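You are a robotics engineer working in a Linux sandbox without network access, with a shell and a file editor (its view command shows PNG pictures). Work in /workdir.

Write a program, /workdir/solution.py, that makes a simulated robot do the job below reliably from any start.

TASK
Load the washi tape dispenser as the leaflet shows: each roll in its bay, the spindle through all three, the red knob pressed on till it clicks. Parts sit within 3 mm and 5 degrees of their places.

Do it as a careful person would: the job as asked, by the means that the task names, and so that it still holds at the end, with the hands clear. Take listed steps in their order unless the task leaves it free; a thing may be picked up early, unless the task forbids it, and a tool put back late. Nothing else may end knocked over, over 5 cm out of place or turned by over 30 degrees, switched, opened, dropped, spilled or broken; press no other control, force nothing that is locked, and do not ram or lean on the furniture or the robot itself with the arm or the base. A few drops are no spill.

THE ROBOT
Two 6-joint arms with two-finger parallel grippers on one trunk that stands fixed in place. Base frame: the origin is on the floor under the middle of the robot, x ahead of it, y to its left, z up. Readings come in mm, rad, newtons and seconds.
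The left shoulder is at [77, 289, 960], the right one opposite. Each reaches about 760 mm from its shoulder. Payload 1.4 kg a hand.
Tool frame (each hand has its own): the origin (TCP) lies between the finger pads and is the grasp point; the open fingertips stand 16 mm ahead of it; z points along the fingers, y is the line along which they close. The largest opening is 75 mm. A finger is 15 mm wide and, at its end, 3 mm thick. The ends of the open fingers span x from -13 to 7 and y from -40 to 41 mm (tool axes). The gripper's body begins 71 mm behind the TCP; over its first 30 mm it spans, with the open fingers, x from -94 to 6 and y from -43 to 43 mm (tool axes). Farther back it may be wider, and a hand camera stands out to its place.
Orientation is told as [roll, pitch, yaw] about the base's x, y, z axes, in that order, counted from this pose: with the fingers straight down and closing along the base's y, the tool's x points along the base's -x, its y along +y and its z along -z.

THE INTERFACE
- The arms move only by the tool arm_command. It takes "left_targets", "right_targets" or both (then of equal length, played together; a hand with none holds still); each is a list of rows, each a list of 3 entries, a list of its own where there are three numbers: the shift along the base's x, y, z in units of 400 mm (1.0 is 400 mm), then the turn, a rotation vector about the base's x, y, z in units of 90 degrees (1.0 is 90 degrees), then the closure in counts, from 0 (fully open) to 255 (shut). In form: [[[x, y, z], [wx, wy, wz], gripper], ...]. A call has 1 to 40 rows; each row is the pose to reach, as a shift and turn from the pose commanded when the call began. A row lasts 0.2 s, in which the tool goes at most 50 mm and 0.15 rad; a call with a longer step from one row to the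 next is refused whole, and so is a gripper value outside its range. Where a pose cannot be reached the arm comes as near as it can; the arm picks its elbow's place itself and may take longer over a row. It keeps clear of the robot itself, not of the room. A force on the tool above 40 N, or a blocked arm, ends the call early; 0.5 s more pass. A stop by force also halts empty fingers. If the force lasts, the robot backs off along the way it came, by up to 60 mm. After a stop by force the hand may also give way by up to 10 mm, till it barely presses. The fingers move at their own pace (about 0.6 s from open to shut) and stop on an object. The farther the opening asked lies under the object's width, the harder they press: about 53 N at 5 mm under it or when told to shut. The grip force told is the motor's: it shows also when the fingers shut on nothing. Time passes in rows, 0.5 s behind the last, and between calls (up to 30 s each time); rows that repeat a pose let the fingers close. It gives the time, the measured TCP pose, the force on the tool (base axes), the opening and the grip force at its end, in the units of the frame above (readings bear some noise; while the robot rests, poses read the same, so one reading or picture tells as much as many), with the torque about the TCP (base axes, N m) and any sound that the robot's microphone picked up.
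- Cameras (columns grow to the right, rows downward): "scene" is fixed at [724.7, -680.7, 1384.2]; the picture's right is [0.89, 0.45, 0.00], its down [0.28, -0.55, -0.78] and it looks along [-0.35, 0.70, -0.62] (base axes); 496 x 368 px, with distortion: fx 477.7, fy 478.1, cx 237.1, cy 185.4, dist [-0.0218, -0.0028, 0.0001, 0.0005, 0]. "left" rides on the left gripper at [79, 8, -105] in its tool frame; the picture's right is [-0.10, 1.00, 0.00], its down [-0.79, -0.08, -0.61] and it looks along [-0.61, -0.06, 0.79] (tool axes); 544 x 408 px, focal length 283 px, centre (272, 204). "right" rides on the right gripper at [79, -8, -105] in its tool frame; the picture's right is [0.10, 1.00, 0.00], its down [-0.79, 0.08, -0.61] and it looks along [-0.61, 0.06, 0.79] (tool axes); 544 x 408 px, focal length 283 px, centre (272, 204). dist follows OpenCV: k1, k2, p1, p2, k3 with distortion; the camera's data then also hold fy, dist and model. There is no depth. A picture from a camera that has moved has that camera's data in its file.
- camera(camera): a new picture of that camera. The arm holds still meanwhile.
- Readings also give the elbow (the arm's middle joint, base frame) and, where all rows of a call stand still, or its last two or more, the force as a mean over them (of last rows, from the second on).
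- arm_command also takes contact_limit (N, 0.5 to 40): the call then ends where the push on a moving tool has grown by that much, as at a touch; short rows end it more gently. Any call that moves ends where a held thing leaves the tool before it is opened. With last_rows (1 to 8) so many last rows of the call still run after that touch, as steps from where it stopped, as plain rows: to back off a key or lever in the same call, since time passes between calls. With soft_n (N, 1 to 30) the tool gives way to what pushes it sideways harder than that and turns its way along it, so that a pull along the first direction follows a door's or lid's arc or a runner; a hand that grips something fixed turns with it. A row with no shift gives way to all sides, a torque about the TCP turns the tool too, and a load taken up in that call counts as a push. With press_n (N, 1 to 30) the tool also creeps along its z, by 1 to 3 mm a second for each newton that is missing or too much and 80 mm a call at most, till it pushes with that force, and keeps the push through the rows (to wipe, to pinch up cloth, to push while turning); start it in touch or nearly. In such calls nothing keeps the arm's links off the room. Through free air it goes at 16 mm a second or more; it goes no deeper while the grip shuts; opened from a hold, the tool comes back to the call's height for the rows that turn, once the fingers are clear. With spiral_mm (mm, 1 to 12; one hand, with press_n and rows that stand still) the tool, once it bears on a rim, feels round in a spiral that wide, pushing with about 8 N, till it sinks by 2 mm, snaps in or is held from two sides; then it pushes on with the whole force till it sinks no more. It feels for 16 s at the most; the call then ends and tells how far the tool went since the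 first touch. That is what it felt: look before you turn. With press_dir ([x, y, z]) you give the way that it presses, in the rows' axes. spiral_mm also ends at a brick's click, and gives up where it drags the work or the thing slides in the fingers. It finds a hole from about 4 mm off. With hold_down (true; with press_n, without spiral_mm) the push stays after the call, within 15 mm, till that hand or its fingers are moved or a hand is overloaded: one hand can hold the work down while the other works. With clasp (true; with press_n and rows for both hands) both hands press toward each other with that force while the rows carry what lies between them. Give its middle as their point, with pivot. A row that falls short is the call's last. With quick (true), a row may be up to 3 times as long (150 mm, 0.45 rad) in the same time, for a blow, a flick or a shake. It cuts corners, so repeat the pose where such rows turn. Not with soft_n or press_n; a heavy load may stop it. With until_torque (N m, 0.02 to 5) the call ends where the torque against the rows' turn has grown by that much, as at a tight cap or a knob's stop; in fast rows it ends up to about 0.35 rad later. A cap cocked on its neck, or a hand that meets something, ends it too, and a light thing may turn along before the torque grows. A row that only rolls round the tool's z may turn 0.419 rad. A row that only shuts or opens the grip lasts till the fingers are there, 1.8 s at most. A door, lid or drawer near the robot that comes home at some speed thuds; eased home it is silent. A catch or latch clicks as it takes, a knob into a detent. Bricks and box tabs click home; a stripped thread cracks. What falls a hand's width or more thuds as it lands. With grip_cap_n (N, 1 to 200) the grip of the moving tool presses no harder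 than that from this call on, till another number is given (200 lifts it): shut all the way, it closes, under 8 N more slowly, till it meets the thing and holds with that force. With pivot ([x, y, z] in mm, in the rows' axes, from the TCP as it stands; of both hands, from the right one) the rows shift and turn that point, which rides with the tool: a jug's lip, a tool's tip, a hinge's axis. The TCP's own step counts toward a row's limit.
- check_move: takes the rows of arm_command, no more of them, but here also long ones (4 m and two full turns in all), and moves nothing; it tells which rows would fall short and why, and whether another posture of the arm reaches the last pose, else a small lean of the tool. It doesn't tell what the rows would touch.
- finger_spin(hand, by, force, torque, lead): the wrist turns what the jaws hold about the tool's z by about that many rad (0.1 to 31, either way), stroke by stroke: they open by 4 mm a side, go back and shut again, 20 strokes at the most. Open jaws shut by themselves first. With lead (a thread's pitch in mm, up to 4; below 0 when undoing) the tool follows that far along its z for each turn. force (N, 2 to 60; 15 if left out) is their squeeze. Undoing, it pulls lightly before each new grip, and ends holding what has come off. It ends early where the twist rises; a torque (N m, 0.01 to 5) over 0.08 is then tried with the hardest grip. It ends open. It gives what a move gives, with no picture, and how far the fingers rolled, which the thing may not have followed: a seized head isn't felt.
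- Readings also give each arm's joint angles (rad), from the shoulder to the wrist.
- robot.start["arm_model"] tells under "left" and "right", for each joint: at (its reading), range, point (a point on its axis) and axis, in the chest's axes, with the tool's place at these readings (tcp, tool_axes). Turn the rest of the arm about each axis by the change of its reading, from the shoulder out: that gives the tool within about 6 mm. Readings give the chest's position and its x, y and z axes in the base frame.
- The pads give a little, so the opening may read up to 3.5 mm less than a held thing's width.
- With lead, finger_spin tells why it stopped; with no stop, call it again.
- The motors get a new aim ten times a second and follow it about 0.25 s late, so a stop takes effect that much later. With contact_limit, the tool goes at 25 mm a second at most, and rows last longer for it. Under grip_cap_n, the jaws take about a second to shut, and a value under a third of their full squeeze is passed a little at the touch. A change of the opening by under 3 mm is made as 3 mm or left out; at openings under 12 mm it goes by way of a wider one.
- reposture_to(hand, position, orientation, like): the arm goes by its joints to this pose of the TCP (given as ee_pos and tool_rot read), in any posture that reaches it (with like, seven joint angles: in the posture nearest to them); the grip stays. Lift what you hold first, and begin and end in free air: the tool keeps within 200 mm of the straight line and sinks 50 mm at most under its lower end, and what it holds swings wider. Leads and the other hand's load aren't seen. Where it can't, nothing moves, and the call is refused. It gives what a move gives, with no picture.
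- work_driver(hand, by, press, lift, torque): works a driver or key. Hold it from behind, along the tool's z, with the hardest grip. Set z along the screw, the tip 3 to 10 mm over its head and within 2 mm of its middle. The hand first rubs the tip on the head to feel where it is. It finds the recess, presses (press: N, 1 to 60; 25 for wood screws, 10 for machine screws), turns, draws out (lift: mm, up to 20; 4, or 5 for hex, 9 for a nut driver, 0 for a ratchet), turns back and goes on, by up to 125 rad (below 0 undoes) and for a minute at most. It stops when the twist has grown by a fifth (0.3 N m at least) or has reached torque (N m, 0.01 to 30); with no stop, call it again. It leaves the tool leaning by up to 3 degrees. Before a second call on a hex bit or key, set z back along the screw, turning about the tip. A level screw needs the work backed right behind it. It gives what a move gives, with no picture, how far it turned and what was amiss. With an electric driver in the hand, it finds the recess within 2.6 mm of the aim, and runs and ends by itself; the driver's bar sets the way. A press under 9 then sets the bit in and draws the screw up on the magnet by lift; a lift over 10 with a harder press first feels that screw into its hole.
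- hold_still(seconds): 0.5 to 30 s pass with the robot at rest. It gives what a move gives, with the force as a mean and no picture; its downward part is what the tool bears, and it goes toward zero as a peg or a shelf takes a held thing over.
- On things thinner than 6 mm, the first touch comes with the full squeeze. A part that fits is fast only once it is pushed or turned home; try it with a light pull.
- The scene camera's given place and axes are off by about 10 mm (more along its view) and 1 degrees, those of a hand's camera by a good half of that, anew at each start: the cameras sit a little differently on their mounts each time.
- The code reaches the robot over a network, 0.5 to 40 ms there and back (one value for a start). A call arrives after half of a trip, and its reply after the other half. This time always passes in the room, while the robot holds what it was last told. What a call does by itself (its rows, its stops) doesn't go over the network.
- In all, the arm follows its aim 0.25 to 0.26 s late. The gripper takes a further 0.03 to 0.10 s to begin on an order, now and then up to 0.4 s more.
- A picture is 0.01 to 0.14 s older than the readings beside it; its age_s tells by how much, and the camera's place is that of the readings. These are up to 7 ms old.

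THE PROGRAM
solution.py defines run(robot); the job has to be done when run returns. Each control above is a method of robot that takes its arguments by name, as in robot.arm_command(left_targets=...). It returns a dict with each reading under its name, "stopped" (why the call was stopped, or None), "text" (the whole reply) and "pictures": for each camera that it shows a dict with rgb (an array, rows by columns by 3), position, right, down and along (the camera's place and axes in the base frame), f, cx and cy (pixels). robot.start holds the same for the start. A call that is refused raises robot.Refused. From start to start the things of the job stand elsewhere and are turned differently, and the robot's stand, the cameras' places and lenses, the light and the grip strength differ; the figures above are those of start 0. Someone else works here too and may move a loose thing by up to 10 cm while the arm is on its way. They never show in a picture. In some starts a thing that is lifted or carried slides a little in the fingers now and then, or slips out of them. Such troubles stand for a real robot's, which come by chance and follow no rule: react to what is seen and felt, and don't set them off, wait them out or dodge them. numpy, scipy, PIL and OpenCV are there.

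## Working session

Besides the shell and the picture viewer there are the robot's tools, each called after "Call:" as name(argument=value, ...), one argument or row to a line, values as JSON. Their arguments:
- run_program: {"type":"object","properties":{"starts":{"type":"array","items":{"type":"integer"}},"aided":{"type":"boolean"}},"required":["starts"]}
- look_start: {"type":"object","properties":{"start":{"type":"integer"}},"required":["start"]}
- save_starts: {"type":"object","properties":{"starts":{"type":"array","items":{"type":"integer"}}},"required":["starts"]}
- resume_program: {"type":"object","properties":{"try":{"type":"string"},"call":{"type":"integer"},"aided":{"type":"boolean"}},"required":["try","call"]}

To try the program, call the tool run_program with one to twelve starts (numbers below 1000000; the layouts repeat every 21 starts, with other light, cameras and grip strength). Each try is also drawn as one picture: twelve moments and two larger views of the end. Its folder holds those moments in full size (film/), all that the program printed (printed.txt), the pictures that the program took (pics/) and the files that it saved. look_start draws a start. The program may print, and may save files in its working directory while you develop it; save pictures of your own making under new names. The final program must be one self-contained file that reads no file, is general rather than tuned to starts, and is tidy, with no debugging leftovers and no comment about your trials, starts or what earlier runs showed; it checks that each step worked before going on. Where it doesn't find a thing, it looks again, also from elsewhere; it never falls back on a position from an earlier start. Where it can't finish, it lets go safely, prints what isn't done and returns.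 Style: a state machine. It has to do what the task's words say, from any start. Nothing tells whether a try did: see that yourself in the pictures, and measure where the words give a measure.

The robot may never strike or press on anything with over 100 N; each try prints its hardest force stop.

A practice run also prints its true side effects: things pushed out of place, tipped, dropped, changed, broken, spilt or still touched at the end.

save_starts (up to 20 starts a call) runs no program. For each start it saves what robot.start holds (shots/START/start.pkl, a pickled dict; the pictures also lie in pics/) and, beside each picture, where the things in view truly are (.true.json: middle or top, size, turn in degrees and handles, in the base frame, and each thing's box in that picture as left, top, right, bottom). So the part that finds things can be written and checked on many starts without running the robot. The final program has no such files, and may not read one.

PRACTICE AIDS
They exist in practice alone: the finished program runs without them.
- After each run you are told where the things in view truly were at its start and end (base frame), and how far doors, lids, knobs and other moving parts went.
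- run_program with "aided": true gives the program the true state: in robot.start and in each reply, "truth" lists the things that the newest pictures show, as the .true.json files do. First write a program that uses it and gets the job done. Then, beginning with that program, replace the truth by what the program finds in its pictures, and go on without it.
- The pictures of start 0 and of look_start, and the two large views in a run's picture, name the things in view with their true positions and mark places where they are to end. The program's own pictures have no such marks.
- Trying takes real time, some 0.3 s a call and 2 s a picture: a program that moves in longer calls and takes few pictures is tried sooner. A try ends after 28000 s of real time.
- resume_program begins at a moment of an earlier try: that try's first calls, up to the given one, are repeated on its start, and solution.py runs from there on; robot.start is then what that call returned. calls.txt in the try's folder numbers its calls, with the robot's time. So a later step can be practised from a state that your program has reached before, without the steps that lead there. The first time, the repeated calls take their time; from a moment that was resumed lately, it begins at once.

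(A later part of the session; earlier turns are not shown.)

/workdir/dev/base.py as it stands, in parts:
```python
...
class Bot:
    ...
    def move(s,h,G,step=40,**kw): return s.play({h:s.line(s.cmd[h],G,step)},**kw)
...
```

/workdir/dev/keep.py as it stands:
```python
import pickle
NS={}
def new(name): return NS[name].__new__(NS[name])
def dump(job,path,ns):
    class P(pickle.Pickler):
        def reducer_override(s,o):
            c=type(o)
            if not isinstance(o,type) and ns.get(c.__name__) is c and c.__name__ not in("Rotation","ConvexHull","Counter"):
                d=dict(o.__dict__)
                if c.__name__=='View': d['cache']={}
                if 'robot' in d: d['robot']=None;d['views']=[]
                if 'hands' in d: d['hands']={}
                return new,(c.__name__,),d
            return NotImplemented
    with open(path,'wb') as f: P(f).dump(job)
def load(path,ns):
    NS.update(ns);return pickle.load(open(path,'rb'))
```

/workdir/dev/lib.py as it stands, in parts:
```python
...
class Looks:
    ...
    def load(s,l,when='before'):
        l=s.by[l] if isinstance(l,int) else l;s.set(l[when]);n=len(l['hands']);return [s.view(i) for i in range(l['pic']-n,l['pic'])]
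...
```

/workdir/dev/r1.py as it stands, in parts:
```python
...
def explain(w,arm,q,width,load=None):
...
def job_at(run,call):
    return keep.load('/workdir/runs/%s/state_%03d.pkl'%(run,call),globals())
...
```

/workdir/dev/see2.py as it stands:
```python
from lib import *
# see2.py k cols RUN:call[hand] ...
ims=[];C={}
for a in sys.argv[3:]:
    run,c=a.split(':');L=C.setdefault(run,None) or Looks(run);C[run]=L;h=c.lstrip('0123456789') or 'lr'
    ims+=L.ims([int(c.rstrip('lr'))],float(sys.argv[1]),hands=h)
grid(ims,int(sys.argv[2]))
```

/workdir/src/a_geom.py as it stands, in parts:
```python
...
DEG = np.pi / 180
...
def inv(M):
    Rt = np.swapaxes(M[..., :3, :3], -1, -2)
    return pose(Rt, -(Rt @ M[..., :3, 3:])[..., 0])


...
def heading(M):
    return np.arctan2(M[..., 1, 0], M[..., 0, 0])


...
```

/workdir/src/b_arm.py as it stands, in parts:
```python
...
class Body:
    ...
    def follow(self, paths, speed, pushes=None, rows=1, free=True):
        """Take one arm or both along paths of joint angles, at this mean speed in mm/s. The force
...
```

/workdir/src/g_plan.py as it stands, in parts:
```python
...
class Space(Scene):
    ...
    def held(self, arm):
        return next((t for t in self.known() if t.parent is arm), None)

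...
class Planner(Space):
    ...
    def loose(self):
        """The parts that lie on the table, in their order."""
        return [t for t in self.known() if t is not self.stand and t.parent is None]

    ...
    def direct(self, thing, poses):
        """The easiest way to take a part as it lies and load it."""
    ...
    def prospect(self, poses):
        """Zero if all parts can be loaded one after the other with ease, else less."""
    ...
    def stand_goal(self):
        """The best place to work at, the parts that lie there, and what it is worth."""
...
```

Call:
run_program(
  starts=[70,66,75,76,77,78,79,80,81,82,83,84],
)

```text
start 70: the program ran to its end; ended at 584 s after 362 calls; force stops 0; side effects: none; picture: runs/027_start70/film.png
truly, at the start (base frame, mm): dispenser stand middle [589.0, 91.0, 772.0], turned 146.0 degrees; teal washi roll middle [513.0, 188.0, 750.0], turned 46.0 degrees; pink washi roll middle [457.0, 263.0, 748.0], turned -12.0 degrees; yellow washi roll middle [388.0, 139.0, 753.0], turned -23.0 degrees; spindle middle [494.0, 43.0, 764.0], turned -40.0 degrees; red end knob middle [475.0, -19.0, 749.0], turned 15.0 degrees; spindle rest middle [499.0, 39.0, 752.0], turned -40.0 degrees; dispenser leaflet middle [667.0, 262.0, 880.0], turned -45.0 degrees; red-wheeled roller middle [701.0, -149.0, 767.0], turned 105.0 degrees
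truly, at the end (base frame, mm): dispenser stand middle [535.0, 162.0, 772.0], turned -60.0 degrees; teal washi roll middle [529.0, 190.0, 783.0], turned 30.0 degrees; pink washi roll middle [541.0, 169.0, 783.0], turned 30.0 degrees; yellow washi roll middle [555.0, 146.0, 783.0], turned -150.0 degrees; spindle middle [544.0, 164.0, 783.0], turned -150.0 degrees; red end knob middle [513.0, 219.0, 783.0], turned 30.0 degrees; dispenser leaflet middle [667.0, 262.0, 880.0], turned -45.0 degrees; spindle rest middle [498.0, 39.0, 752.0], turned -40.0 degrees

start 66: the program ran to its end; ended at 536 s after 345 calls; force stops 0; side effects: none; picture: runs/027_start66/film.png
truly, at the start (base frame, mm): dispenser stand middle [587.0, 23.0, 772.0], turned -61.0 degrees; teal washi roll middle [354.0, 124.0, 750.0], turned -56.0 degrees; pink washi roll middle [433.0, 220.0, 748.0], turned -170.0 degrees; yellow washi roll middle [374.0, 30.0, 753.0], turned -135.0 degrees; spindle middle [517.0, -74.0, 764.0], turned -56.0 degrees; red end knob middle [448.0, 3.0, 749.0], turned -129.0 degrees; dispenser leaflet middle [652.0, 200.0, 880.0], turned -45.0 degrees; spindle rest middle [521.0, -79.0, 752.0], turned -56.0 degrees
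truly, at the end (base frame, mm): dispenser stand middle [517.0, 41.0, 772.0], turned -41.0 degrees; teal washi roll middle [503.0, 65.0, 783.0], turned 49.0 degrees; pink washi roll middle [522.0, 49.0, 783.0], turned -131.0 degrees; yellow washi roll middle [541.0, 32.0, 783.0], turned 49.0 degrees; spindle middle [525.0, 46.0, 783.0], turned -131.0 degrees; red end knob middle [478.0, 87.0, 783.0], turned 49.0 degrees; spindle rest middle [519.0, -80.0, 752.0], turned -57.0 degrees; dispenser leaflet middle [652.0, 200.0, 880.0], turned -45.0 degrees
offer_knob: the knob can't be lined up

start 75: the program ran to its end; ended at 500 s after 320 calls; force stops 0; side effects: none; picture: runs/027_start75/film.png
truly, at the start (base frame, mm): dispenser stand middle [551.0, -64.0, 772.0], turned -41.0 degrees; teal washi roll middle [432.0, 33.0, 750.0], turned -152.0 degrees; pink washi roll middle [348.0, 3.0, 748.0], turned -148.0 degrees; yellow washi roll middle [417.0, -94.0, 753.0], turned -63.0 degrees; spindle middle [519.0, -220.0, 764.0], turned -59.0 degrees; red end knob middle [695.0, -166.0, 749.0], turned -80.0 degrees; spindle rest middle [522.0, -225.0, 752.0], turned -59.0 degrees; dispenser leaflet middle [652.0, 58.0, 880.0], turned -45.0 degrees
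truly, at the end (base frame, mm): dispenser stand middle [539.0, -56.0, 772.0], turned -49.0 degrees; teal washi roll middle [529.0, -30.0, 783.0], turned -139.0 degrees; pink washi roll middle [545.0, -49.0, 783.0], turned 41.0 degrees; yellow washi roll middle [562.0, -68.0, 783.0], turned 41.0 degrees; spindle middle [548.0, -52.0, 783.0], turned -139.0 degrees; red end knob middle [507.0, -4.0, 783.0], turned 41.0 degrees; spindle rest middle [522.0, -225.0, 752.0], turned -59.0 degrees
seat_roll: the teal isn't held well

start 76: the program ran to its end; ended at 456 s after 280 calls; force stops 0; side effects: none; picture: runs/027_start76/film.png
truly, at the start (base frame, mm): dispenser stand middle [547.0, 68.0, 772.0], turned 41.0 degrees; teal washi roll middle [429.0, 178.0, 750.0], turned -144.0 degrees; pink washi roll middle [276.0, 226.0, 748.0], turned 136.0 degrees; yellow washi roll middle [330.0, 75.0, 753.0], turned -165.0 degrees; spindle middle [452.0, -5.0, 764.0], turned -41.0 degrees; red end knob middle [339.0, 251.0, 749.0], turned 152.0 degrees; dispenser leaflet middle [617.0, 235.0, 880.0], turned -45.0 degrees; spindle rest middle [456.0, -9.0, 752.0], turned -41.0 degrees
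truly, at the end (base frame, mm): dispenser stand middle [498.0, 77.0, 772.0], turned -51.0 degrees; teal washi roll middle [487.0, 104.0, 783.0], turned -141.0 degrees; pink washi roll middle [503.0, 85.0, 783.0], turned 39.0 degrees; yellow washi roll middle [519.0, 65.0, 783.0], turned 39.0 degrees; spindle middle [506.0, 81.0, 783.0], turned -141.0 degrees; red end knob middle [466.0, 130.0, 783.0], turned -141.0 degrees; dispenser leaflet middle [617.0, 235.0, 880.0], turned -45.0 degrees; spindle rest middle [456.0, -10.0, 752.0], turned -41.0 degrees

start 77: the program ran to its end; ended at 465 s after 279 calls; force stops 0; side effects: none; picture: runs/027_start77/film.png
truly, at the start (base frame, mm): dispenser stand middle [539.0, 63.0, 772.0], turned -171.0 degrees; teal washi roll middle [542.0, 164.0, 750.0], turned 1.0 degrees; pink washi roll middle [560.0, 234.0, 748.0], turned 108.0 degrees; yellow washi roll middle [596.0, -43.0, 753.0], turned 19.0 degrees; spindle middle [533.0, -133.0, 764.0], turned -87.0 degrees; red end knob middle [475.0, -46.0, 749.0], turned 129.0 degrees; bearing block middle [467.0, -460.0, 752.0], turned -90.0 degrees; bearing block middle [467.0, -520.0, 752.0], turned -90.0 degrees; red-wheeled roller middle [490.0, -301.0, 767.0], turned 60.0 degrees; roller rest middle [522.0, -290.0, 754.0], turned -90.0 degrees; plain fluted roller middle [554.0, -290.0, 767.0], turned 42.0 degrees; feed plate middle [497.0, -650.0, 750.0], turned -90.0 degrees
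truly, at the end (base frame, mm): dispenser stand middle [538.0, 39.0, 772.0], turned -71.0 degrees; teal washi roll middle [538.0, 67.0, 783.0], turned -161.0 degrees; pink washi roll middle [546.0, 43.0, 783.0], turned 19.0 degrees; yellow washi roll middle [555.0, 19.0, 783.0], turned -161.0 degrees; spindle middle [548.0, 39.0, 783.0], turned -161.0 degrees; red end knob middle [527.0, 99.0, 783.0], turned -161.0 degrees; red-wheeled roller middle [490.0, -301.0, 767.0], turned 60.0 degrees; bearing block middle [467.0, -460.0, 752.0], turned -90.0 degrees; roller rest middle [522.0, -290.0, 754.0], turned -90.0 degrees; plain fluted roller middle [554.0, -290.0, 767.0], turned 42.0 degrees; bearing block middle [467.0, -520.0, 752.0], turned -90.0 degrees; spindle rest middle [532.0, -140.0, 752.0], turned -87.0 degrees

start 78: the program ran to its end; ended at 574 s after 348 calls; force stops 0; side effects: none; picture: runs/027_start78/film.png
truly, at the start (base frame, mm): dispenser stand middle [535.0, 62.0, 772.0], turned 134.0 degrees; teal washi roll middle [409.0, 194.0, 750.0], turned -11.0 degrees; pink washi roll middle [274.0, 212.0, 748.0], turned 89.0 degrees; yellow washi roll middle [334.0, 157.0, 753.0], turned 56.0 degrees; spindle middle [457.0, -14.0, 764.0], turned -57.0 degrees; red end knob middle [375.0, 77.0, 749.0], turned 159.0 degrees; spindle rest middle [461.0, -19.0, 752.0], turned -57.0 degrees; dispenser leaflet middle [649.0, 167.0, 880.0], turned -47.0 degrees
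truly, at the end (base frame, mm): dispenser stand middle [479.0, 97.0, 772.0], turned -50.0 degrees; teal washi roll middle [468.0, 124.0, 783.0], turned 40.0 degrees; pink washi roll middle [484.0, 105.0, 783.0], turned -140.0 degrees; yellow washi roll middle [501.0, 84.0, 783.0], turned -140.0 degrees; spindle middle [487.0, 101.0, 783.0], turned -140.0 degrees; red end knob middle [447.0, 149.0, 783.0], turned -140.0 degrees; dispenser leaflet middle [649.0, 167.0, 880.0], turned -47.0 degrees; spindle rest middle [459.0, -20.0, 752.0], turned -57.0 degrees
fetch: stopped in row 6 (left hand): the held thing left the tool; the commanded pose is now the measured one
fetch: stopped in row 7 (left hand): the held thing left the tool; the commanded pose is now the measured one

start 79: the program ran to its end; ended at 613 s after 384 calls; force stops 0; side effects: none; picture: runs/027_start79/film.png
truly, at the start (base frame, mm): dispenser stand middle [508.0, 17.0, 772.0], turned -53.0 degrees; teal washi roll middle [445.0, 131.0, 750.0], turned -125.0 degrees; pink washi roll middle [386.0, 177.0, 748.0], turned -131.0 degrees; yellow washi roll middle [280.0, 9.0, 753.0], turned 57.0 degrees; spindle middle [574.0, -175.0, 764.0], turned -47.0 degrees; red end knob middle [629.0, -130.0, 749.0], turned 56.0 degrees; dispenser leaflet middle [625.0, 139.0, 880.0], turned -47.0 degrees
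truly, at the end (base frame, mm): dispenser stand middle [566.0, -11.0, 772.0], turned -57.0 degrees; teal washi roll middle [559.0, 17.0, 783.0], turned -147.0 degrees; pink washi roll middle [571.0, -4.0, 783.0], turned -147.0 degrees; yellow washi roll middle [586.0, -26.0, 783.0], turned 33.0 degrees; spindle middle [578.0, -14.0, 783.0], turned -147.0 degrees; red end knob middle [533.0, 66.0, 749.0], turned 159.0 degrees; spindle rest middle [578.0, -180.0, 752.0], turned -48.0 degrees; dispenser leaflet middle [627.0, 140.0, 880.0], turned -47.0 degrees
fetch: the stand isn't where it was expected
press_knob: the knob doesn't go onto the pin
press_knob: the knob doesn't go onto the pin
Not done: the knob isn't in its place.

start 80: the program ran to its end; ended at 409 s after 262 calls; force stops 0; side effects: none; picture: runs/027_start80/film.png
truly, at the start (base frame, mm): dispenser stand middle [567.0, -43.0, 772.0], turned -87.0 degrees; teal washi roll middle [566.0, -228.0, 750.0], turned 133.0 degrees; pink washi roll middle [566.0, 125.0, 748.0], turned 86.0 degrees; yellow washi roll middle [460.0, 42.0, 753.0], turned -44.0 degrees; spindle middle [451.0, -77.0, 764.0], turned -76.0 degrees; red end knob middle [469.0, 116.0, 749.0], turned -176.0 degrees; spindle rest middle [453.0, -83.0, 752.0], turned -76.0 degrees; red-wheeled roller middle [490.0, -401.0, 767.0], turned 60.0 degrees; roller rest middle [522.0, -390.0, 754.0], turned -90.0 degrees; plain fluted roller middle [554.0, -390.0, 767.0], turned 42.0 degrees; dispenser leaflet middle [737.0, -85.0, 880.0], turned -90.0 degrees; bearing block middle [467.0, -560.0, 752.0], turned -90.0 degrees
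truly, at the end (base frame, mm): dispenser stand middle [567.0, -43.0, 772.0], turned -87.0 degrees; teal washi roll middle [575.0, -16.0, 783.0], turned -177.0 degrees; pink washi roll middle [576.0, -40.0, 783.0], turned -177.0 degrees; yellow washi roll middle [577.0, -67.0, 783.0], turned -177.0 degrees; spindle middle [576.0, -46.0, 783.0], turned -177.0 degrees; red end knob middle [573.0, 18.0, 783.0], turned -177.0 degrees; red-wheeled roller middle [490.0, -401.0, 767.0], turned 60.0 degrees; roller rest middle [522.0, -390.0, 754.0], turned -90.0 degrees; plain fluted roller middle [554.0, -390.0, 767.0], turned 42.0 degrees; spindle rest middle [452.0, -83.0, 752.0], turned -77.0 degrees; bearing block middle [467.0, -560.0, 752.0], turned -90.0 degrees; bearing block middle [467.0, -620.0, 752.0], turned -90.0 degrees

start 81: the program ran to its end; ended at 444 s after 271 calls; force stops 0; side effects: none; picture: runs/027_start81/film.png
truly, at the start (base frame, mm): dispenser stand middle [554.0, -10.0, 772.0], turned -44.0 degrees; teal washi roll middle [384.0, 41.0, 750.0], turned -157.0 degrees; pink washi roll middle [403.0, 155.0, 748.0], turned -46.0 degrees; yellow washi roll middle [431.0, -56.0, 753.0], turned 168.0 degrees; spindle middle [535.0, -142.0, 764.0], turned -66.0 degrees; red end knob middle [356.0, 112.0, 749.0], turned -22.0 degrees; dispenser leaflet middle [652.0, 129.0, 880.0], turned -45.0 degrees; spindle rest middle [538.0, -148.0, 752.0], turned -66.0 degrees
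truly, at the end (base frame, mm): dispenser stand middle [560.0, 3.0, 772.0], turned -50.0 degrees; teal washi roll middle [550.0, 29.0, 783.0], turned -140.0 degrees; pink washi roll middle [566.0, 10.0, 783.0], turned 40.0 degrees; yellow washi roll middle [583.0, -10.0, 783.0], turned -140.0 degrees; spindle middle [569.0, 7.0, 783.0], turned -140.0 degrees; red end knob middle [528.0, 55.0, 783.0], turned 40.0 degrees; spindle rest middle [537.0, -148.0, 752.0], turned -68.0 degrees; dispenser leaflet middle [652.0, 129.0, 880.0], turned -45.0 degrees
fetch: the stand isn't where it was expected

start 82: the program ran to its end; ended at 624 s after 429 calls; force stops 0; side effects: none; picture: runs/027_start82/film.png
truly, at the start (base frame, mm): dispenser stand middle [572.0, 46.0, 772.0], turned -49.0 degrees; teal washi roll middle [414.0, 177.0, 750.0], turned 179.0 degrees; pink washi roll middle [337.0, 96.0, 748.0], turned -144.0 degrees; yellow washi roll middle [419.0, 47.0, 753.0], turned 70.0 degrees; spindle middle [490.0, -83.0, 764.0], turned -41.0 degrees; red end knob middle [497.0, 149.0, 749.0], turned 178.0 degrees; spindle rest middle [494.0, -87.0, 752.0], turned -41.0 degrees
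truly, at the end (base frame, mm): dispenser stand middle [535.0, 8.0, 772.0], turned -50.0 degrees; teal washi roll middle [525.0, 34.0, 783.0], turned -140.0 degrees; pink washi roll middle [541.0, 15.0, 783.0], turned -140.0 degrees; yellow washi roll middle [558.0, -4.0, 783.0], turned -140.0 degrees; spindle middle [544.0, 12.0, 783.0], turned -140.0 degrees; red end knob middle [503.0, 60.0, 783.0], turned -140.0 degrees; spindle rest middle [493.0, -88.0, 752.0], turned -41.0 degrees; dispenser leaflet middle [677.0, 159.0, 880.0], turned -46.0 degrees
fetch: the stand isn't where it was expected
seat_roll: stopped in row 4 (left hand): the held thing left the tool; the commanded pose is now the measured one
fetch: the teal isn't where it was expected
seat_roll: the teal can't be lined up

start 83: the program ran to its end; ended at 490 s after 298 calls; force stops 0; side effects: none; picture: runs/027_start83/film.png
truly, at the start (base frame, mm): dispenser stand middle [553.0, 0.0, 772.0], turned -43.0 degrees; teal washi roll middle [435.0, 80.0, 750.0], turned -53.0 degrees; pink washi roll middle [366.0, 159.0, 748.0], turned 11.0 degrees; yellow washi roll middle [404.0, -17.0, 753.0], turned -66.0 degrees; spindle middle [517.0, -154.0, 764.0], turned -36.0 degrees; red end knob middle [579.0, -121.0, 749.0], turned 0.0 degrees; spindle rest middle [522.0, -158.0, 752.0], turned -36.0 degrees; dispenser leaflet middle [689.0, 95.0, 880.0], turned -44.0 degrees
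truly, at the end (base frame, mm): dispenser stand middle [542.0, 4.0, 772.0], turned -50.0 degrees; teal washi roll middle [531.0, 31.0, 783.0], turned 40.0 degrees; pink washi roll middle [547.0, 11.0, 783.0], turned 40.0 degrees; yellow washi roll middle [564.0, -8.0, 783.0], turned 40.0 degrees; spindle middle [550.0, 8.0, 783.0], turned -140.0 degrees; red end knob middle [509.0, 56.0, 783.0], turned -140.0 degrees; spindle rest middle [522.0, -158.0, 752.0], turned -37.0 degrees
fetch: the teal isn't where it was expected

start 84: the program ran to its end; ended at 434 s after 262 calls; force stops 0; side effects: none; picture: runs/027_start84/film.png
truly, at the start (base frame, mm): dispenser stand middle [545.0, -85.0, 772.0], turned -52.0 degrees; teal washi roll middle [451.0, 3.0, 750.0], turned -26.0 degrees; pink washi roll middle [401.0, 122.0, 748.0], turned 96.0 degrees; yellow washi roll middle [342.0, -7.0, 753.0], turned 59.0 degrees; spindle middle [544.0, -234.0, 764.0], turned -43.0 degrees; red end knob middle [421.0, -163.0, 749.0], turned 37.0 degrees; spindle rest middle [549.0, -238.0, 752.0], turned -43.0 degrees; dispenser leaflet middle [652.0, 58.0, 880.0], turned -45.0 degrees
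truly, at the end (base frame, mm): dispenser stand middle [543.0, -84.0, 772.0], turned -52.0 degrees; teal washi roll middle [534.0, -58.0, 783.0], turned 38.0 degrees; pink washi roll middle [549.0, -77.0, 783.0], turned -142.0 degrees; yellow washi roll middle [566.0, -98.0, 783.0], turned 38.0 degrees; spindle middle [552.0, -81.0, 783.0], turned -142.0 degrees; red end knob middle [513.0, -31.0, 783.0], turned -142.0 degrees; spindle rest middle [549.0, -238.0, 752.0], turned -43.0 degrees
fetch: the knob isn't where it was expected
```

```bash
cd /workdir && dev/sum.sh 027_start79; grep -n "STATE" runs/027_start79/log.txt | tail -32 | tr '\n' ';' | cut -c1-1500; echo; awk '$1>=270' runs/027_start79/log.txt | grep -v "CHECKP\|glide" | cut -c1-200 | head -120
```

```text
--- 027_start79
9 stand left 1.7 [500. 0.] (13l sta-0.12) (13r sta0.09) !!13 the stand isn't where it was expected!!
19 teal left 1.6 load... rel[-0.6 -0.6 0.7]
53 pink left 1.1 load... rel[-0.6 0.5 3.8]
100 yellow left 1.5 load~.... rel[-0.3 -0.2 1.]
152 spindle right 1.7 load... i102/0:-2.1 i85/1.0:-7.1 i55/0:-0.2 i20/0:-0.3 i0/1.0:-0.
201 knob right 1.7 [500. -80.]
227 knob left 1.7 [480. -80.]
254 knob left 1.7 [480. -80.]
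276 knob left 0.5 load.. eng2.5:7.0 eng3.5:7.2 eng5:7.1 !!315 the knob doesn't go onto the pin!!
328 knob left 0.3 load.. eng2.5:8.7 eng3.5:7.9 eng5:7.7 !!369 the knob doesn't go onto the pin!! | end cpu 106 pics 153
102: 53 == STATE choose;105: 53 == STATE fetch pink left 1.1 load;128: 71 == STATE seat_roll;179:100 == STATE choose;182:100 == STATE fetch yellow left 1.5 load;207:119 == STATE seat_roll;268:152 == STATE choose;271:152 == STATE fetch spindle right 1.7 load;291:165 == STATE thread_spindle;350:201 == STATE choose;353:201 == STATE fetch knob right 1.7 [500. -80.];376:216 == STATE set_down;395:227 == STATE choose;398:227 == STATE fetch knob left 1.7 [480. -80.];425:244 == STATE set_down;442:254 == STATE choose;445:254 == STATE fetch knob left 1.7 [480. -80.];468:267 == STATE set_down;485:276 == STATE choose;488:276 == STATE fetch knob left 0.5 load;508:290 == STATE offer_knob;548:312 == STATE press_knob;554:315 == STATE recover;560:322 == STATE search;573:328 == STATE choose;576:328 == STATE fetch knob left 0.3 load;598:340 == STATE offer_knob;640:366 == STATE press_knob;646:369 == STATE recover;652:376 == STATE search;665:382 == STATE choose;668:382 == STATE give_up;

272     pic 116 l knob 0.79 
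276     pic 117 l knob 0.81 
276 == STATE choose
276 world sta(565,-11,737|-56) tea(558,16,780|-56) pin(571,-3,780|-56) yel(586,-26,780|-56) spi(605,-57,780|121) kno(480,-80,746|-74) table 737.2
276 == STATE fetch knob left 0.5 load
276 go left 1 1.8
279     pic 119 l stand 0.67 
279     pic 119 l teal 0.89 
279     pic 119 l pink 0.88 
279     pic 119 l yellow 0.93 
279     pic 119 l knob 0.71 
279     pic 119 r spindle 0.70 
282     pic 120 l knob 0.79 
287     pic 121 l knob 0.84 
288 clasp knob 26.6 [-0.7 -0.1  1.   0.  -0.8  0.1]
290     pic 122 l knob 0.94 
290 == STATE offer_knob
290 go left 2 1.7
291 go right 1 2.0
294     pic 124 l stand 0.79 
294     pic 124 l teal 0.88 
294     pic 124 l knob 0.94 
294     pic 124 r stand 0.73 
294     pic 124 r teal 0.88 
294     pic 124 r pink 0.87 
294     pic 124 r yellow 0.83 
294     pic 124 r spindle 0.64 
294     pic 124 r knob 0.79 
298     pic 126 l stand 0.74 
298     pic 126 l knob 0.74 
298     pic 126 r stand 0.72 
298     pic 126 r knob 0.79 
298 bring knob [-81.5   9.   43. ] off [-0.7  0.1 -1. ] 0.8 in hand [ 0.5 -0.8 -0.1 -0.7  0.6 -0.4]
298 go right 1 2.0
300     pic 127 r stand 0.67 
300     pic 127 r spindle 0.59 
303     pic 128 r stand 0.66 
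303     pic 128 r spindle 0.63 
305     pic 129 r stand 0.65 
305     pic 129 r spindle 0.63 
306 clasp spindle 26.6 [ 0.3  0.5  0.1 -0.2  0.2 -0.1]
307     pic 130 r stand 0.66 
307     pic 130 r spindle 0.65 
312     pic 131 l stand 0.80 
312     pic 131 l knob 0.82 
312 bring knob [-75.5   9.   43. ] off [ 0.5  0.2 -0.4] 0.1 in hand [ 0.7 -0.7 -0.3 -0.7  0.6 -0.4]
312 == STATE press_knob
313 engage 2.5 left to go 7.0 [-65.1   7.9  39.9] [60.7  9.5 42.7]
314 engage 3.5 left to go 7.2 [-64.2   8.2  39.7] [61.   9.2 43.2]
315 engage 5 left to go 7.1 [-64.    8.4  41.1] [60.2  9.3 44.2]
315 TROUBLE the knob doesn't go onto the pin
315 == STATE recover
322 == STATE search
324 go left 1 1.3
326 go right 1 2.0
328 judge stand [7.7 6.4 7.8 6.9]
328 judge teal [8.  7.9 8.5 8. ]
328 judge pink [9.2 9.2 8.4]
328 judge yellow [8.2 8.7 7.5]
328 judge spindle [5.4 6.9 6. ]
328 judge knob [1.6 2.  0.9]
328 judge knob [1.8 2.1 1.4]
328 judge knob [1.6 2.  0.9]
328 find knob 0.75 [513.  77. 746.] [ 0.  0. -1.]; 0.71 [511.  77. 746.] [ 0. -0.  1.]; 0.63 [508.  78. 751.] [ 0.9 -0.4  0. ]; 0.56 [ 784. -342.  746.] [ 0. -0. -1.];
328 == STATE choose
328 world sta(565,-11,737|-56) tea(558,16,780|-56) pin(571,-3,780|-56) yel(586,-26,780|-56) spi(607,-59,780|123) kno(511,77,746|55) table 737.4
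328 == STATE fetch knob left 0.3 load
328 go right 1 2.0
329 go left 1 1.0
332     pic 137 l stand 0.78 
332     pic 137 l teal 0.87 
332     pic 137 l pink 0.78 
332     pic 137 l yellow 0.76 
332     pic 137 l knob 0.76 
332     pic 137 r stand 0.72 
332     pic 137 r teal 0.76 
332     pic 137 r pink 0.77 
332     pic 137 r yellow 0.80 
332     pic 137 r spindle 0.68 
335     pic 138 l knob 0.69 
337     pic 139 l knob 0.86 
338 clasp knob 26.6 [ 0.4  0.8  0.2 -0.4 -0.2  0.1]
340     pic 140 l knob 0.87 
340 == STATE offer_knob
340 go left 2 1.1
341 go right 1 2.0
344     pic 142 l stand 0.79 
344     pic 142 l teal 0.89 
344     pic 142 l knob 0.96 
344     pic 142 r stand 0.77 
344     pic 142 r teal 0.80 
344     pic 142 r pink 0.75 
344     pic 142 r knob 0.61 
347     pic 144 l stand 0.72 
347     pic 144 l knob 0.74 
347     pic 144 r stand 0.76 
347     pic 144 r knob 0.51 
347 bring knob [-81.5   9.   43. ] off [-1.1  1.1 -1.1] 0.6 in hand [ 1.8 -1.  -0.9 -0.5  0.1 -0.3]
347 go right 2 2.0
349     pic 145 r stand 0.67 
349     pic 145 r spindle 0.52 
351     pic 146 r stand 0.67 
351     pic 146 r spindle 0.65 
355     pic 147 r stand 0.66 
355     pic 147 r spindle 0.67 
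360 clasp spindle 26.3 [ 0.1 -0.   0.7 -0.1 -0.2 -0.1]
361     pic 148 r stand 0.67 
361     pic 148 r spindle 0.67 
366     pic 149 l stand 0.77 
366     pic 149 l knob 0.84 
366 bring knob [-75.5   9.   43. ] off [-0.1 -0.6 -0.4] 0.7 in hand [ 1.8 -1.  -1.1 -0.8  0.6 -0.5]
366 == STATE press_knob
367 engage 2.5 left to go 8.7 [-67.1   9.9  42.3] [60.3  9.  44.2]
368 engage 3.5 left to go 7.9 [-64.8   9.5  42.1] [61.2  9.1 43.8]
369 engage 5 left to go 7.7 [-63.8   9.3  42.1] [61.   8.7 43.8]
369 TROUBLE the knob doesn't go onto the pin
369 == STATE recover
376 == STATE search
378 go left 2 1.0
380 go right 1 2.0
```

View /workdir/runs/027_start79/film.png

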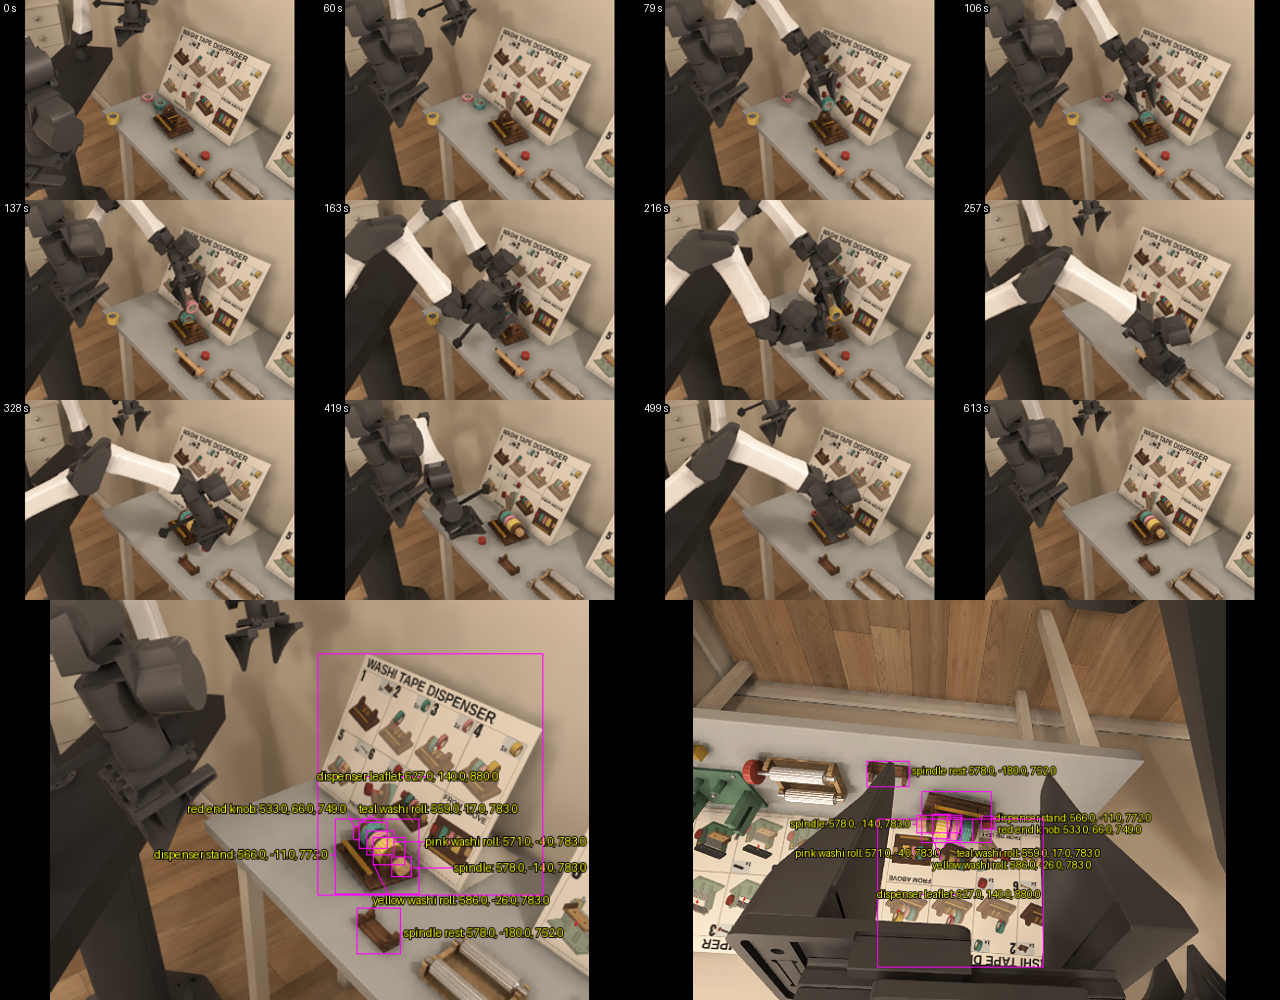

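```bash
cd /workdir/dev && export OMP_NUM_THREADS=1 OPENBLAS_NUM_THREADS=1 && cat > t.py <<'E'
from r1 import *
for c in (312,315,366,369):
    j=job_at('027_start79',c);w=j.world
    print(c,'grip',(inv(j.move.grip))[:3,2].round(2), 'leaflet',np.arctan2(*w.leaflet[0][::-1])/DEG,w.leaflet[1], 'true', np.array([627,140])@[np.cos(43*DEG),np.sin(43*DEG)])
    for a in j.arms:
        print(' ',a.hand,np.round(a.q,2).tolist(),a.force,explain(w,a,a.q,a.width,w.held(a)))
j=job_at('027_start79',19);w=j.world;print(w.prospect({}));print([(t.name,round(w.direct(t,{}).ease,2)) for t in w.loose()]);g=w.stand_goal();print(g[0],g[1][:2,3],heading(g[1])/DEG,g[2],w.prospect({w.stand:g[1]}))
E
python t.py; grep -n "^PIN\|^KNOB\|^SHAFT\|^HEAD\|^AXIS\|^INNER" ../src/c_solid.py; awk '$1==19' ../runs/027_start79/log.txt | cut -c1-200; python see2.py 1.2 2 027_start79:298 027_start79:312 027_start79:366; grep -h engage ../runs/02[347]*/log.txt | awk '{print $3, $7}' | sort -n | awk '{a[$1]=a[$1]" "$2} END{for(k in a)print k":"a[k]}'
```

```text
312 grip [-0.8  0.  -0.5] leaflet 42.99999999999999 477.2629548759528 true 554.0385413239696
  left [0.32, 0.77, 1.92, -0.47, 1.0, -0.37] [-2.1 -0.2  0.7] room 5.8 | hand[  84.    0. -112.]-leaf 0.2 at [453. 182. 771.]| arms hand[-89. -42. -67.]-hand[  84.    0. -112.] 4.3
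  right [0.24, 1.13, 1.01, 0.52, 1.21, 1.33] [ 0.  -0.2  0.5] room 3.8 | load-yellow -2.3 at [589. -24. 786.]| arms hand[  84.    0. -112.]-hand[-89. -42. -67.] 4.3
315 grip [-0.8  0.  -0.5] leaflet 42.99999999999999 477.2629548759528 true 554.0385413239696
  left [0.34, 0.79, 1.87, -0.45, 1.01, -0.35] [-5.   4.3 -0.2] room 5.9 | load-spindle -0.4 at [541.  38. 784.]| arms hand[-89. -42. -67.]-hand[  84.    0. -112.] 3.8
  right [0.24, 1.15, 0.97, 0.56, 1.19, 1.31] [ 3.3 -4.3 -1.1] room 3.5 | load-yellow -2.3 at [582. -30. 787.]| arms hand[  84.    0. -112.]-hand[-89. -42. -67.] 3.8
366 grip [-0.8  0.  -0.5] leaflet 42.99999999999999 477.2629548759528 true 554.0385413239696
  left [0.33, 0.76, 1.91, -0.44, 1.0, -0.37] [-0.1  0.   1. ] room 5.8 | hand[  84.    0. -112.]-leaf 0.3 at [454. 181. 774.]| arms hand[-89. -42. -67.]-hand[  84.    0. -112.] 4.6
  right [0.24, 1.16, 0.95, 0.57, 1.18, 1.31] [ 0.6  0.5 -1. ] room 3.4 | load-yellow -2.2 at [590. -26. 787.]| arms hand[  84.    0. -112.]-hand[-89. -42. -67.] 4.6
369 grip [-0.8  0.  -0.5] leaflet 42.99999999999999 477.2629548759528 true 554.0385413239696
  left [0.34, 0.79, 1.86, -0.44, 1.0, -0.36] [-4.1  6.1  0.1] room 5.9 | load-spindle -0.2 at [542.  38. 785.]| arms hand[-89. -42. -67.]-hand[  84.    0. -112.] 3.7
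  right [0.24, 1.15, 0.98, 0.55, 1.18, 1.32] [ 2.6 -5.3 -0.2] room 3.6 | load-yellow -2.3 at [582. -31. 787.]| arms hand[  84.    0. -112.]-hand[-89. -42. -67.] 3.7
-1.45
[('teal', np.float64(1.57)), ('pink', np.float64(0.53)), ('yellow', np.float64(2.14)), ('spindle', np.float64(1.67)), ('knob', np.float64(-4.25))]
2.614578626356611 [540. -20.] -50.0 [] -1.45
85:AXIS = np.array([9.0, 43.0])
86:INNER, OUTER = 38.5, 50.5                   # faces of the uprights
89:KNOB_RADIUS, KNOB_LENGTH = 14.0, 18.0
90:HEAD_RADIUS, HEAD_LENGTH, SHAFT_RADIUS, SHAFT_LENGTH, PIN_RADIUS, PIN_LENGTH = 14.0, 16.0, 7.0, 103.5, 4.5, 10.5
 19 judge stand [-1.   0.2  1.   0.4]
 19 find stand 0.72 [566. -14. 737.] [ 0.5 -0.8  0. ];
 19 judge teal [7.  6.8 8.  7.3]
 19 judge pink [6.6 6.7]
 19 judge yellow [6.9]
 19 judge spindle [6.3 8.2 7.9]
 19 judge knob [7.7 9.4]
 19 == STATE choose
 19 CHECKPOINT choose
 19 world sta(566,-12,737|-56) tea(444,130,747|74) pin(384,177,745|-148) yel(279,6,750|168) spi(614,-218,761|133) kno(630,-130,746|162) table 737.3
 19 goal [540. -20.] -50 [] now -1.4 then -1.4
 19 == STATE fetch teal left 1.6 load
 19 CHECKPOINT fetch
 19 go right 1 2.0
5: 7.1 7.7
3.5: 7.2 7.9
2.5: -0.0 -0.0 -0.1 -0.1 -0.2 -0.2 -0.4 -0.5 -0.5 -0.6 -1.1 -1.2 -1.2 -1.3 -1.4 -1.4 -1.5 -1.6 -1.6 -1.7 -2.9 0.0 0.2 0.2 0.3 0.3 0.3 0.4 0.6 0.7 7.0 8.7
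```

View /workdir/v/a.png

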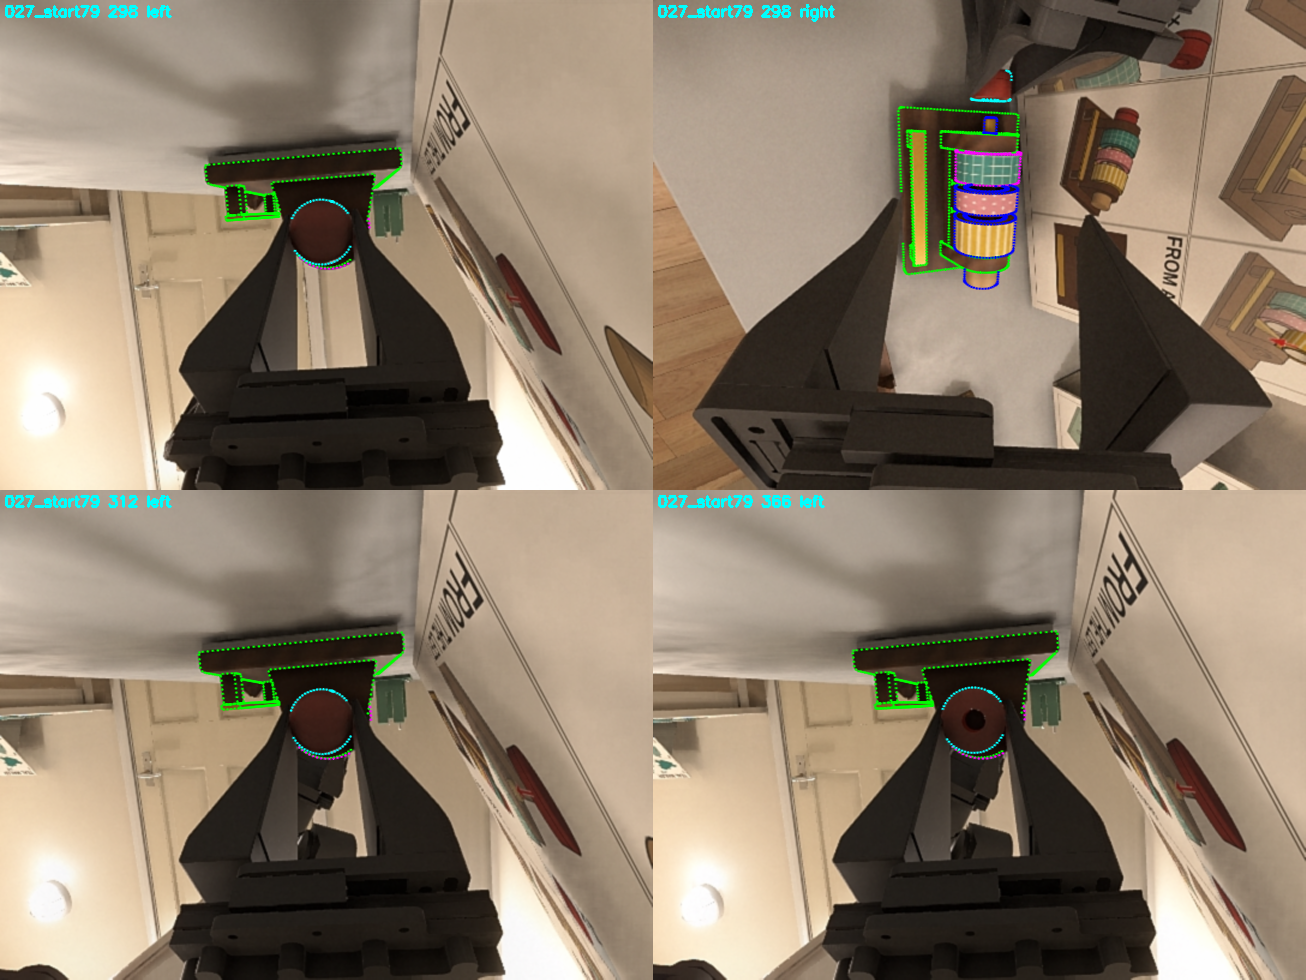

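```bash
cd /workdir && for d in runs/02[347]*; do grep -B12 "engage 2.5" $d/log.txt | grep "bring knob .-75\|engage" | tail -2 | sed 's/.*off/off/; s/in hand.*//; s/.*engage 2.5 left to go//' | tr '\n' ' '; echo ${d:5}; done | cut -c1-120; sed -n '/def knob_solid/,/^def /p;/def spindle_solid/,/^def /p' src/c_solid.py; cd dev; cat > t.py <<'E'
from lib import *
np.set_printoptions(precision=1,suppress=True,linewidth=220)
F=pickle.load(open('/workdir/runs/027_start79/follow.pkl','rb'))
F=[f for f in F if f[0]=='follow' and f[1]=='left']
i=next(i for i,f in enumerate(F) if abs(np.linalg.norm(f[11])-2.5)<.01)
for f in F[i-7:i+3]:
    print('move',(f[3]-f[2])*1e3,'miss',(f[3]-f[4])*1e3,'bias',f[6]*1e3,'fr',f[7]*1e3,round(f[8]),f[11])
E
python t.py
```

```text
off [ 0.4 -0.3  0.1] 0.2   -0.5 [-60.7   8.3  43.8] [57.6  9.6 42.5] 023_start42
off [-0.3  0.6 -0.1] 0.2   0.4 [-60.6   8.6  43.8] [58.6 10.  42.4] 023_start48
off [-0.1 -0.5 -0.1] 0.1   0.7 [-61.7   9.3  43.1] [57.8  9.5 42.9] 023_start53
off [ 0.1  0.3 -0.3] 0.1   -0.2 [-60.8   7.9  43.5] [57.7  9.3 43.2] 023_start58
off [ 0.4 -0.3  0.1] 0.1   -1.1 [-59.4   8.8  43.7] [58.3  8.5 43.7] 023_start59
off [1.7 0.4 0.3] 0.2   -1.3 [-60.9   8.6  44.2] [56.6  9.1 43.7] 023_start60
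off [ 0.1  0.4 -0.5] 0.0   -0.0 [-61.    8.6  43.4] [57.8  9.2 43.5] 023_start61
off [-0.1  0.5 -0.2] 0.1   0.2 [-60.9   8.1  44.3] [58.1  9.6 42.8] 023_start62
off [-0.1 -0.1 -0.1] 0.1   0.6 [-60.9   8.4  43.3] [58.4  9.8 43.1] 024_start63
off [ 0.  -0.5  0.1] 0.1   0.3 [-61.3   8.6  44.3] [57.8  9.1 43.2] 024_start64
off [ 0.1  0.2 -0.5] 0.2   0.3 [-61.3   7.6  43.2] [57.8  9.  43.1] 024_start65
off [ 0.  -0.  -0.2] 0.3   0.2 [-60.4   8.8  43.2] [58.6  9.5 43.1] 024_start66
off [-0.3 -0.3 -0.5] 0.1   -0.1 [-60.5   8.3  43.6] [58.2  9.7 43.8] 024_start67
off [0.2 0.5 0.2] 0.1   -1.4 [-60.2   8.   44.3] [57.3  9.  43.1] 024_start68
off [ 0.4 -0.4 -0. ] 0.1   -0.0 [-61.1   8.3  44. ] [57.7  9.8 44.2] 024_start69
024_start70
off [ 0.1  0.2 -0.4] 0.1   -1.6 [-60.2   8.2  43.6] [57.   8.8 42.8] 024_start71
off [-0.4 -0.4  0.1] 0.1   -2.9 [-59.4   8.3  42.8] [56.6  7.6 44.3] 024_start72
off [-0.3  0.5 -0.2] 0.2   -1.6 [-59.9   8.   44. ] [57.2  8.6 42. ] 024_start73
off [ 0.6 -0.2  0.6] 0.1   -0.4 [-60.4   7.9  44.2] [58.   9.8 43. ] 024_start74
off [ 0.7  0.1 -0.1] 0.0   -0.2 [-61.2   9.4  43.7] [57.4  9.7 43.7] 027_start66
off [-0.5  0.3 -0.2] 0.4   -1.4 [-61.    9.7  43.8] [56.4  8.8 42.7] 027_start70
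off [ 0.5  0.1 -0. ] 0.2   -0.1 [-60.7   7.4  43.7] [58.   9.3 43.1] 027_start75
off [-0.   0.6 -0.2] 0.4   -1.2 [-60.5   8.5  42.9] [57.1  9.5 43.2] 027_start76
off [ 0.5  0.2 -0.1] 0.2   -1.7 [-60.9   7.4  42.9] [56.2  8.4 42.8] 027_start77
off [ 0.9  0.4 -0.2] 0.3   0.3 [-61.2   8.7  44.2] [57.9  8.5 43.5] 027_start78
off [-0.1 -0.6 -0.4] 0.7   8.7 [-67.1   9.9  42.3] [60.3  9.  44.2] 027_start79
off [0.5 0.1 0.4] 0.3   -1.2 [-60.1   8.6  44.1] [57.5  8.7 43.2] 027_start80
off [-0.1 -0.1 -0. ] 0.0   0.0 [-61.8   7.7  43.8] [57.   9.8 43.3] 027_start81
off [-0.   0.2 -0. ] 0.2   -0.6 [-60.2   9.   44.1] [57.9  9.5 42.6] 027_start82
off [ 0.   0.1 -0.2] 0.2   -1.5 [-60.6   8.6  43.7] [56.7  9.7 43.3] 027_start83
off [ 0.1 -0.5 -0.4] 0.1   -0.5 [-61.    7.4  44.5] [57.3  9.4 44.1] 027_start84
def knob_solid(c=1.6, d=0.8):
    r, x = KNOB_RADIUS, KNOB_LENGTH / 2
    return Solid().lathe([(-x, r - c), (c - x, r), (x - d, r), (x, r - d)]).ring(x, 1, 5.5)


def spindle_solid():
def spindle_solid():
    """Its origin is the middle of the head, and x points to the pin."""
    x, r = HEAD_LENGTH / 2, HEAD_RADIUS
    end = x + SHAFT_LENGTH
    s = Solid().lathe([(-x, r - 1.5), (1.5 - x, r), (x - 1.5, r), (x, r - 1.5)], 2)
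    s.lathe([(x - 1, SHAFT_RADIUS), (end - 2.2, SHAFT_RADIUS), (end, SHAFT_RADIUS - 2.2)])
    return s.lathe([(end - 1, PIN_RADIUS), (end + PIN_LENGTH - 1, PIN_RADIUS), (end + PIN_LENGTH, PIN_RADIUS - 1)])


# A finger in the tool frame, from the tip up: front corner (x, z), back corner (x, z), thickness.
FINGER = [((7, 16), (-6, 15), 2.5), ((7, -12), (-28, -11), 7), ((7, -28), (-40, -27), 13.5),
          ((7, -53), (-52, -43), 25), ((7, -62), (-52, -62), 25)]


@cache
def hand_solid(width, with_camera=True):
move [ -656.3  -535.5   971.9 -1136.  -1119.1  1456.6] miss [-2.2 -0.2 -4.2  3.2 -2.8  4.7] bias [-0.  0. -0.  0. -0. -0.] fr [ 4.5 18.1  8.9  7.2  9.6  5. ] 248 [0. 0. 0.]
move [   2.4  148.9  -12.6 -162.6   -9.9   21.2] miss [ -1.1  -2.2   0.6 -12.3   4.2  -5.1] bias [-0.3 -0.  -0.5  0.4 -0.3  0.6] fr [ 4.7 18.2  8.5  6.9  9.6  5.5] 45 [0. 0. 0.]
move [ -1.1  -2.2   0.6 -12.3   4.2  -5.1] miss [-0.   0.9 -3.8  1.9 -2.7 -6.5] bias [-0.6 -0.6 -0.3 -3.   0.8 -0.9] fr [ 4.6 17.9  8.4  8.1  9.2  5. ] 4 [0. 0. 0.]
move [  8.   11.4 -20.9  -0.3  -0.8  -1.3] miss [ 1.  -0.2 -7.3 -4.4  1.2 -1.8] bias [-0.5 -0.3 -1.3 -2.2  0.  -2.5] fr [ 4.6 17.8  7.6  7.7  8.6  6.3] 7 [0. 0. 0.]
move [ 1.  -0.2 -7.3 -4.4  1.2 -1.8] miss [ 0.6 -0.   0.8 -7.1 -3.2  0.2] bias [-0.2 -0.3 -3.1 -2.   0.3 -2.8] fr [ 4.8 17.7  9.1  7.7  8.4  6.6] 5 [0. 0. 0.]
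move [ 0.6 -0.   0.8 -7.1 -3.2  0.2] miss [-0.6 -0.5  1.1 -3.3  2.6 -0.1] bias [ 0.  -0.3 -2.8 -4.  -0.6 -2.6] fr [ 5.  17.7  8.9  9.1  7.8  6.6] 1 [0. 0. 0.]
move [-0.6 -0.5  1.1 -3.3  2.6 -0.1] miss [-1.5 -0.4 -2.   4.2 -1.5 -1.4] bias [-0.2 -0.3 -2.5 -4.9  0.2 -2.6] fr [ 4.8 17.7  9.2  9.8  7.2  6.6] 1 [0. 0. 0.]
move [ 17.9  24.9 -53.8  23.2  11.2  12.6] miss [  1.5  -0.2  -4.1 -10.2  -1.1   0.3] bias [-0.6 -0.3 -3.1 -3.6 -0.3 -2.6] fr [ 5.1 17.7  8.7  9.   6.9  6.6] 15 [ 1.4 -2.1  0. ]
move [  1.5  -0.2  -4.1 -10.2  -1.1   0.3] miss [ 2.2 -3.9 -2.3 -4.4  3.7  3.4] bias [-0.6 -0.3 -3.1 -3.6 -0.3 -2.6] fr [ 5.1 17.7  8.7  9.   6.9  6.6] 19 [ 1.9 -2.9  0. ]
move [ 2.2 -3.9 -2.3 -4.4  3.7  3.4] miss [ 1.3 -0.3 -5.1 -0.6 -0.6 -0.9] bias [-0.6 -0.3 -3.1 -3.6 -0.3 -2.6] fr [ 5.1 17.7  8.7  9.   6.9  6.6] 31 [ 2.7 -4.2  0. ]
```

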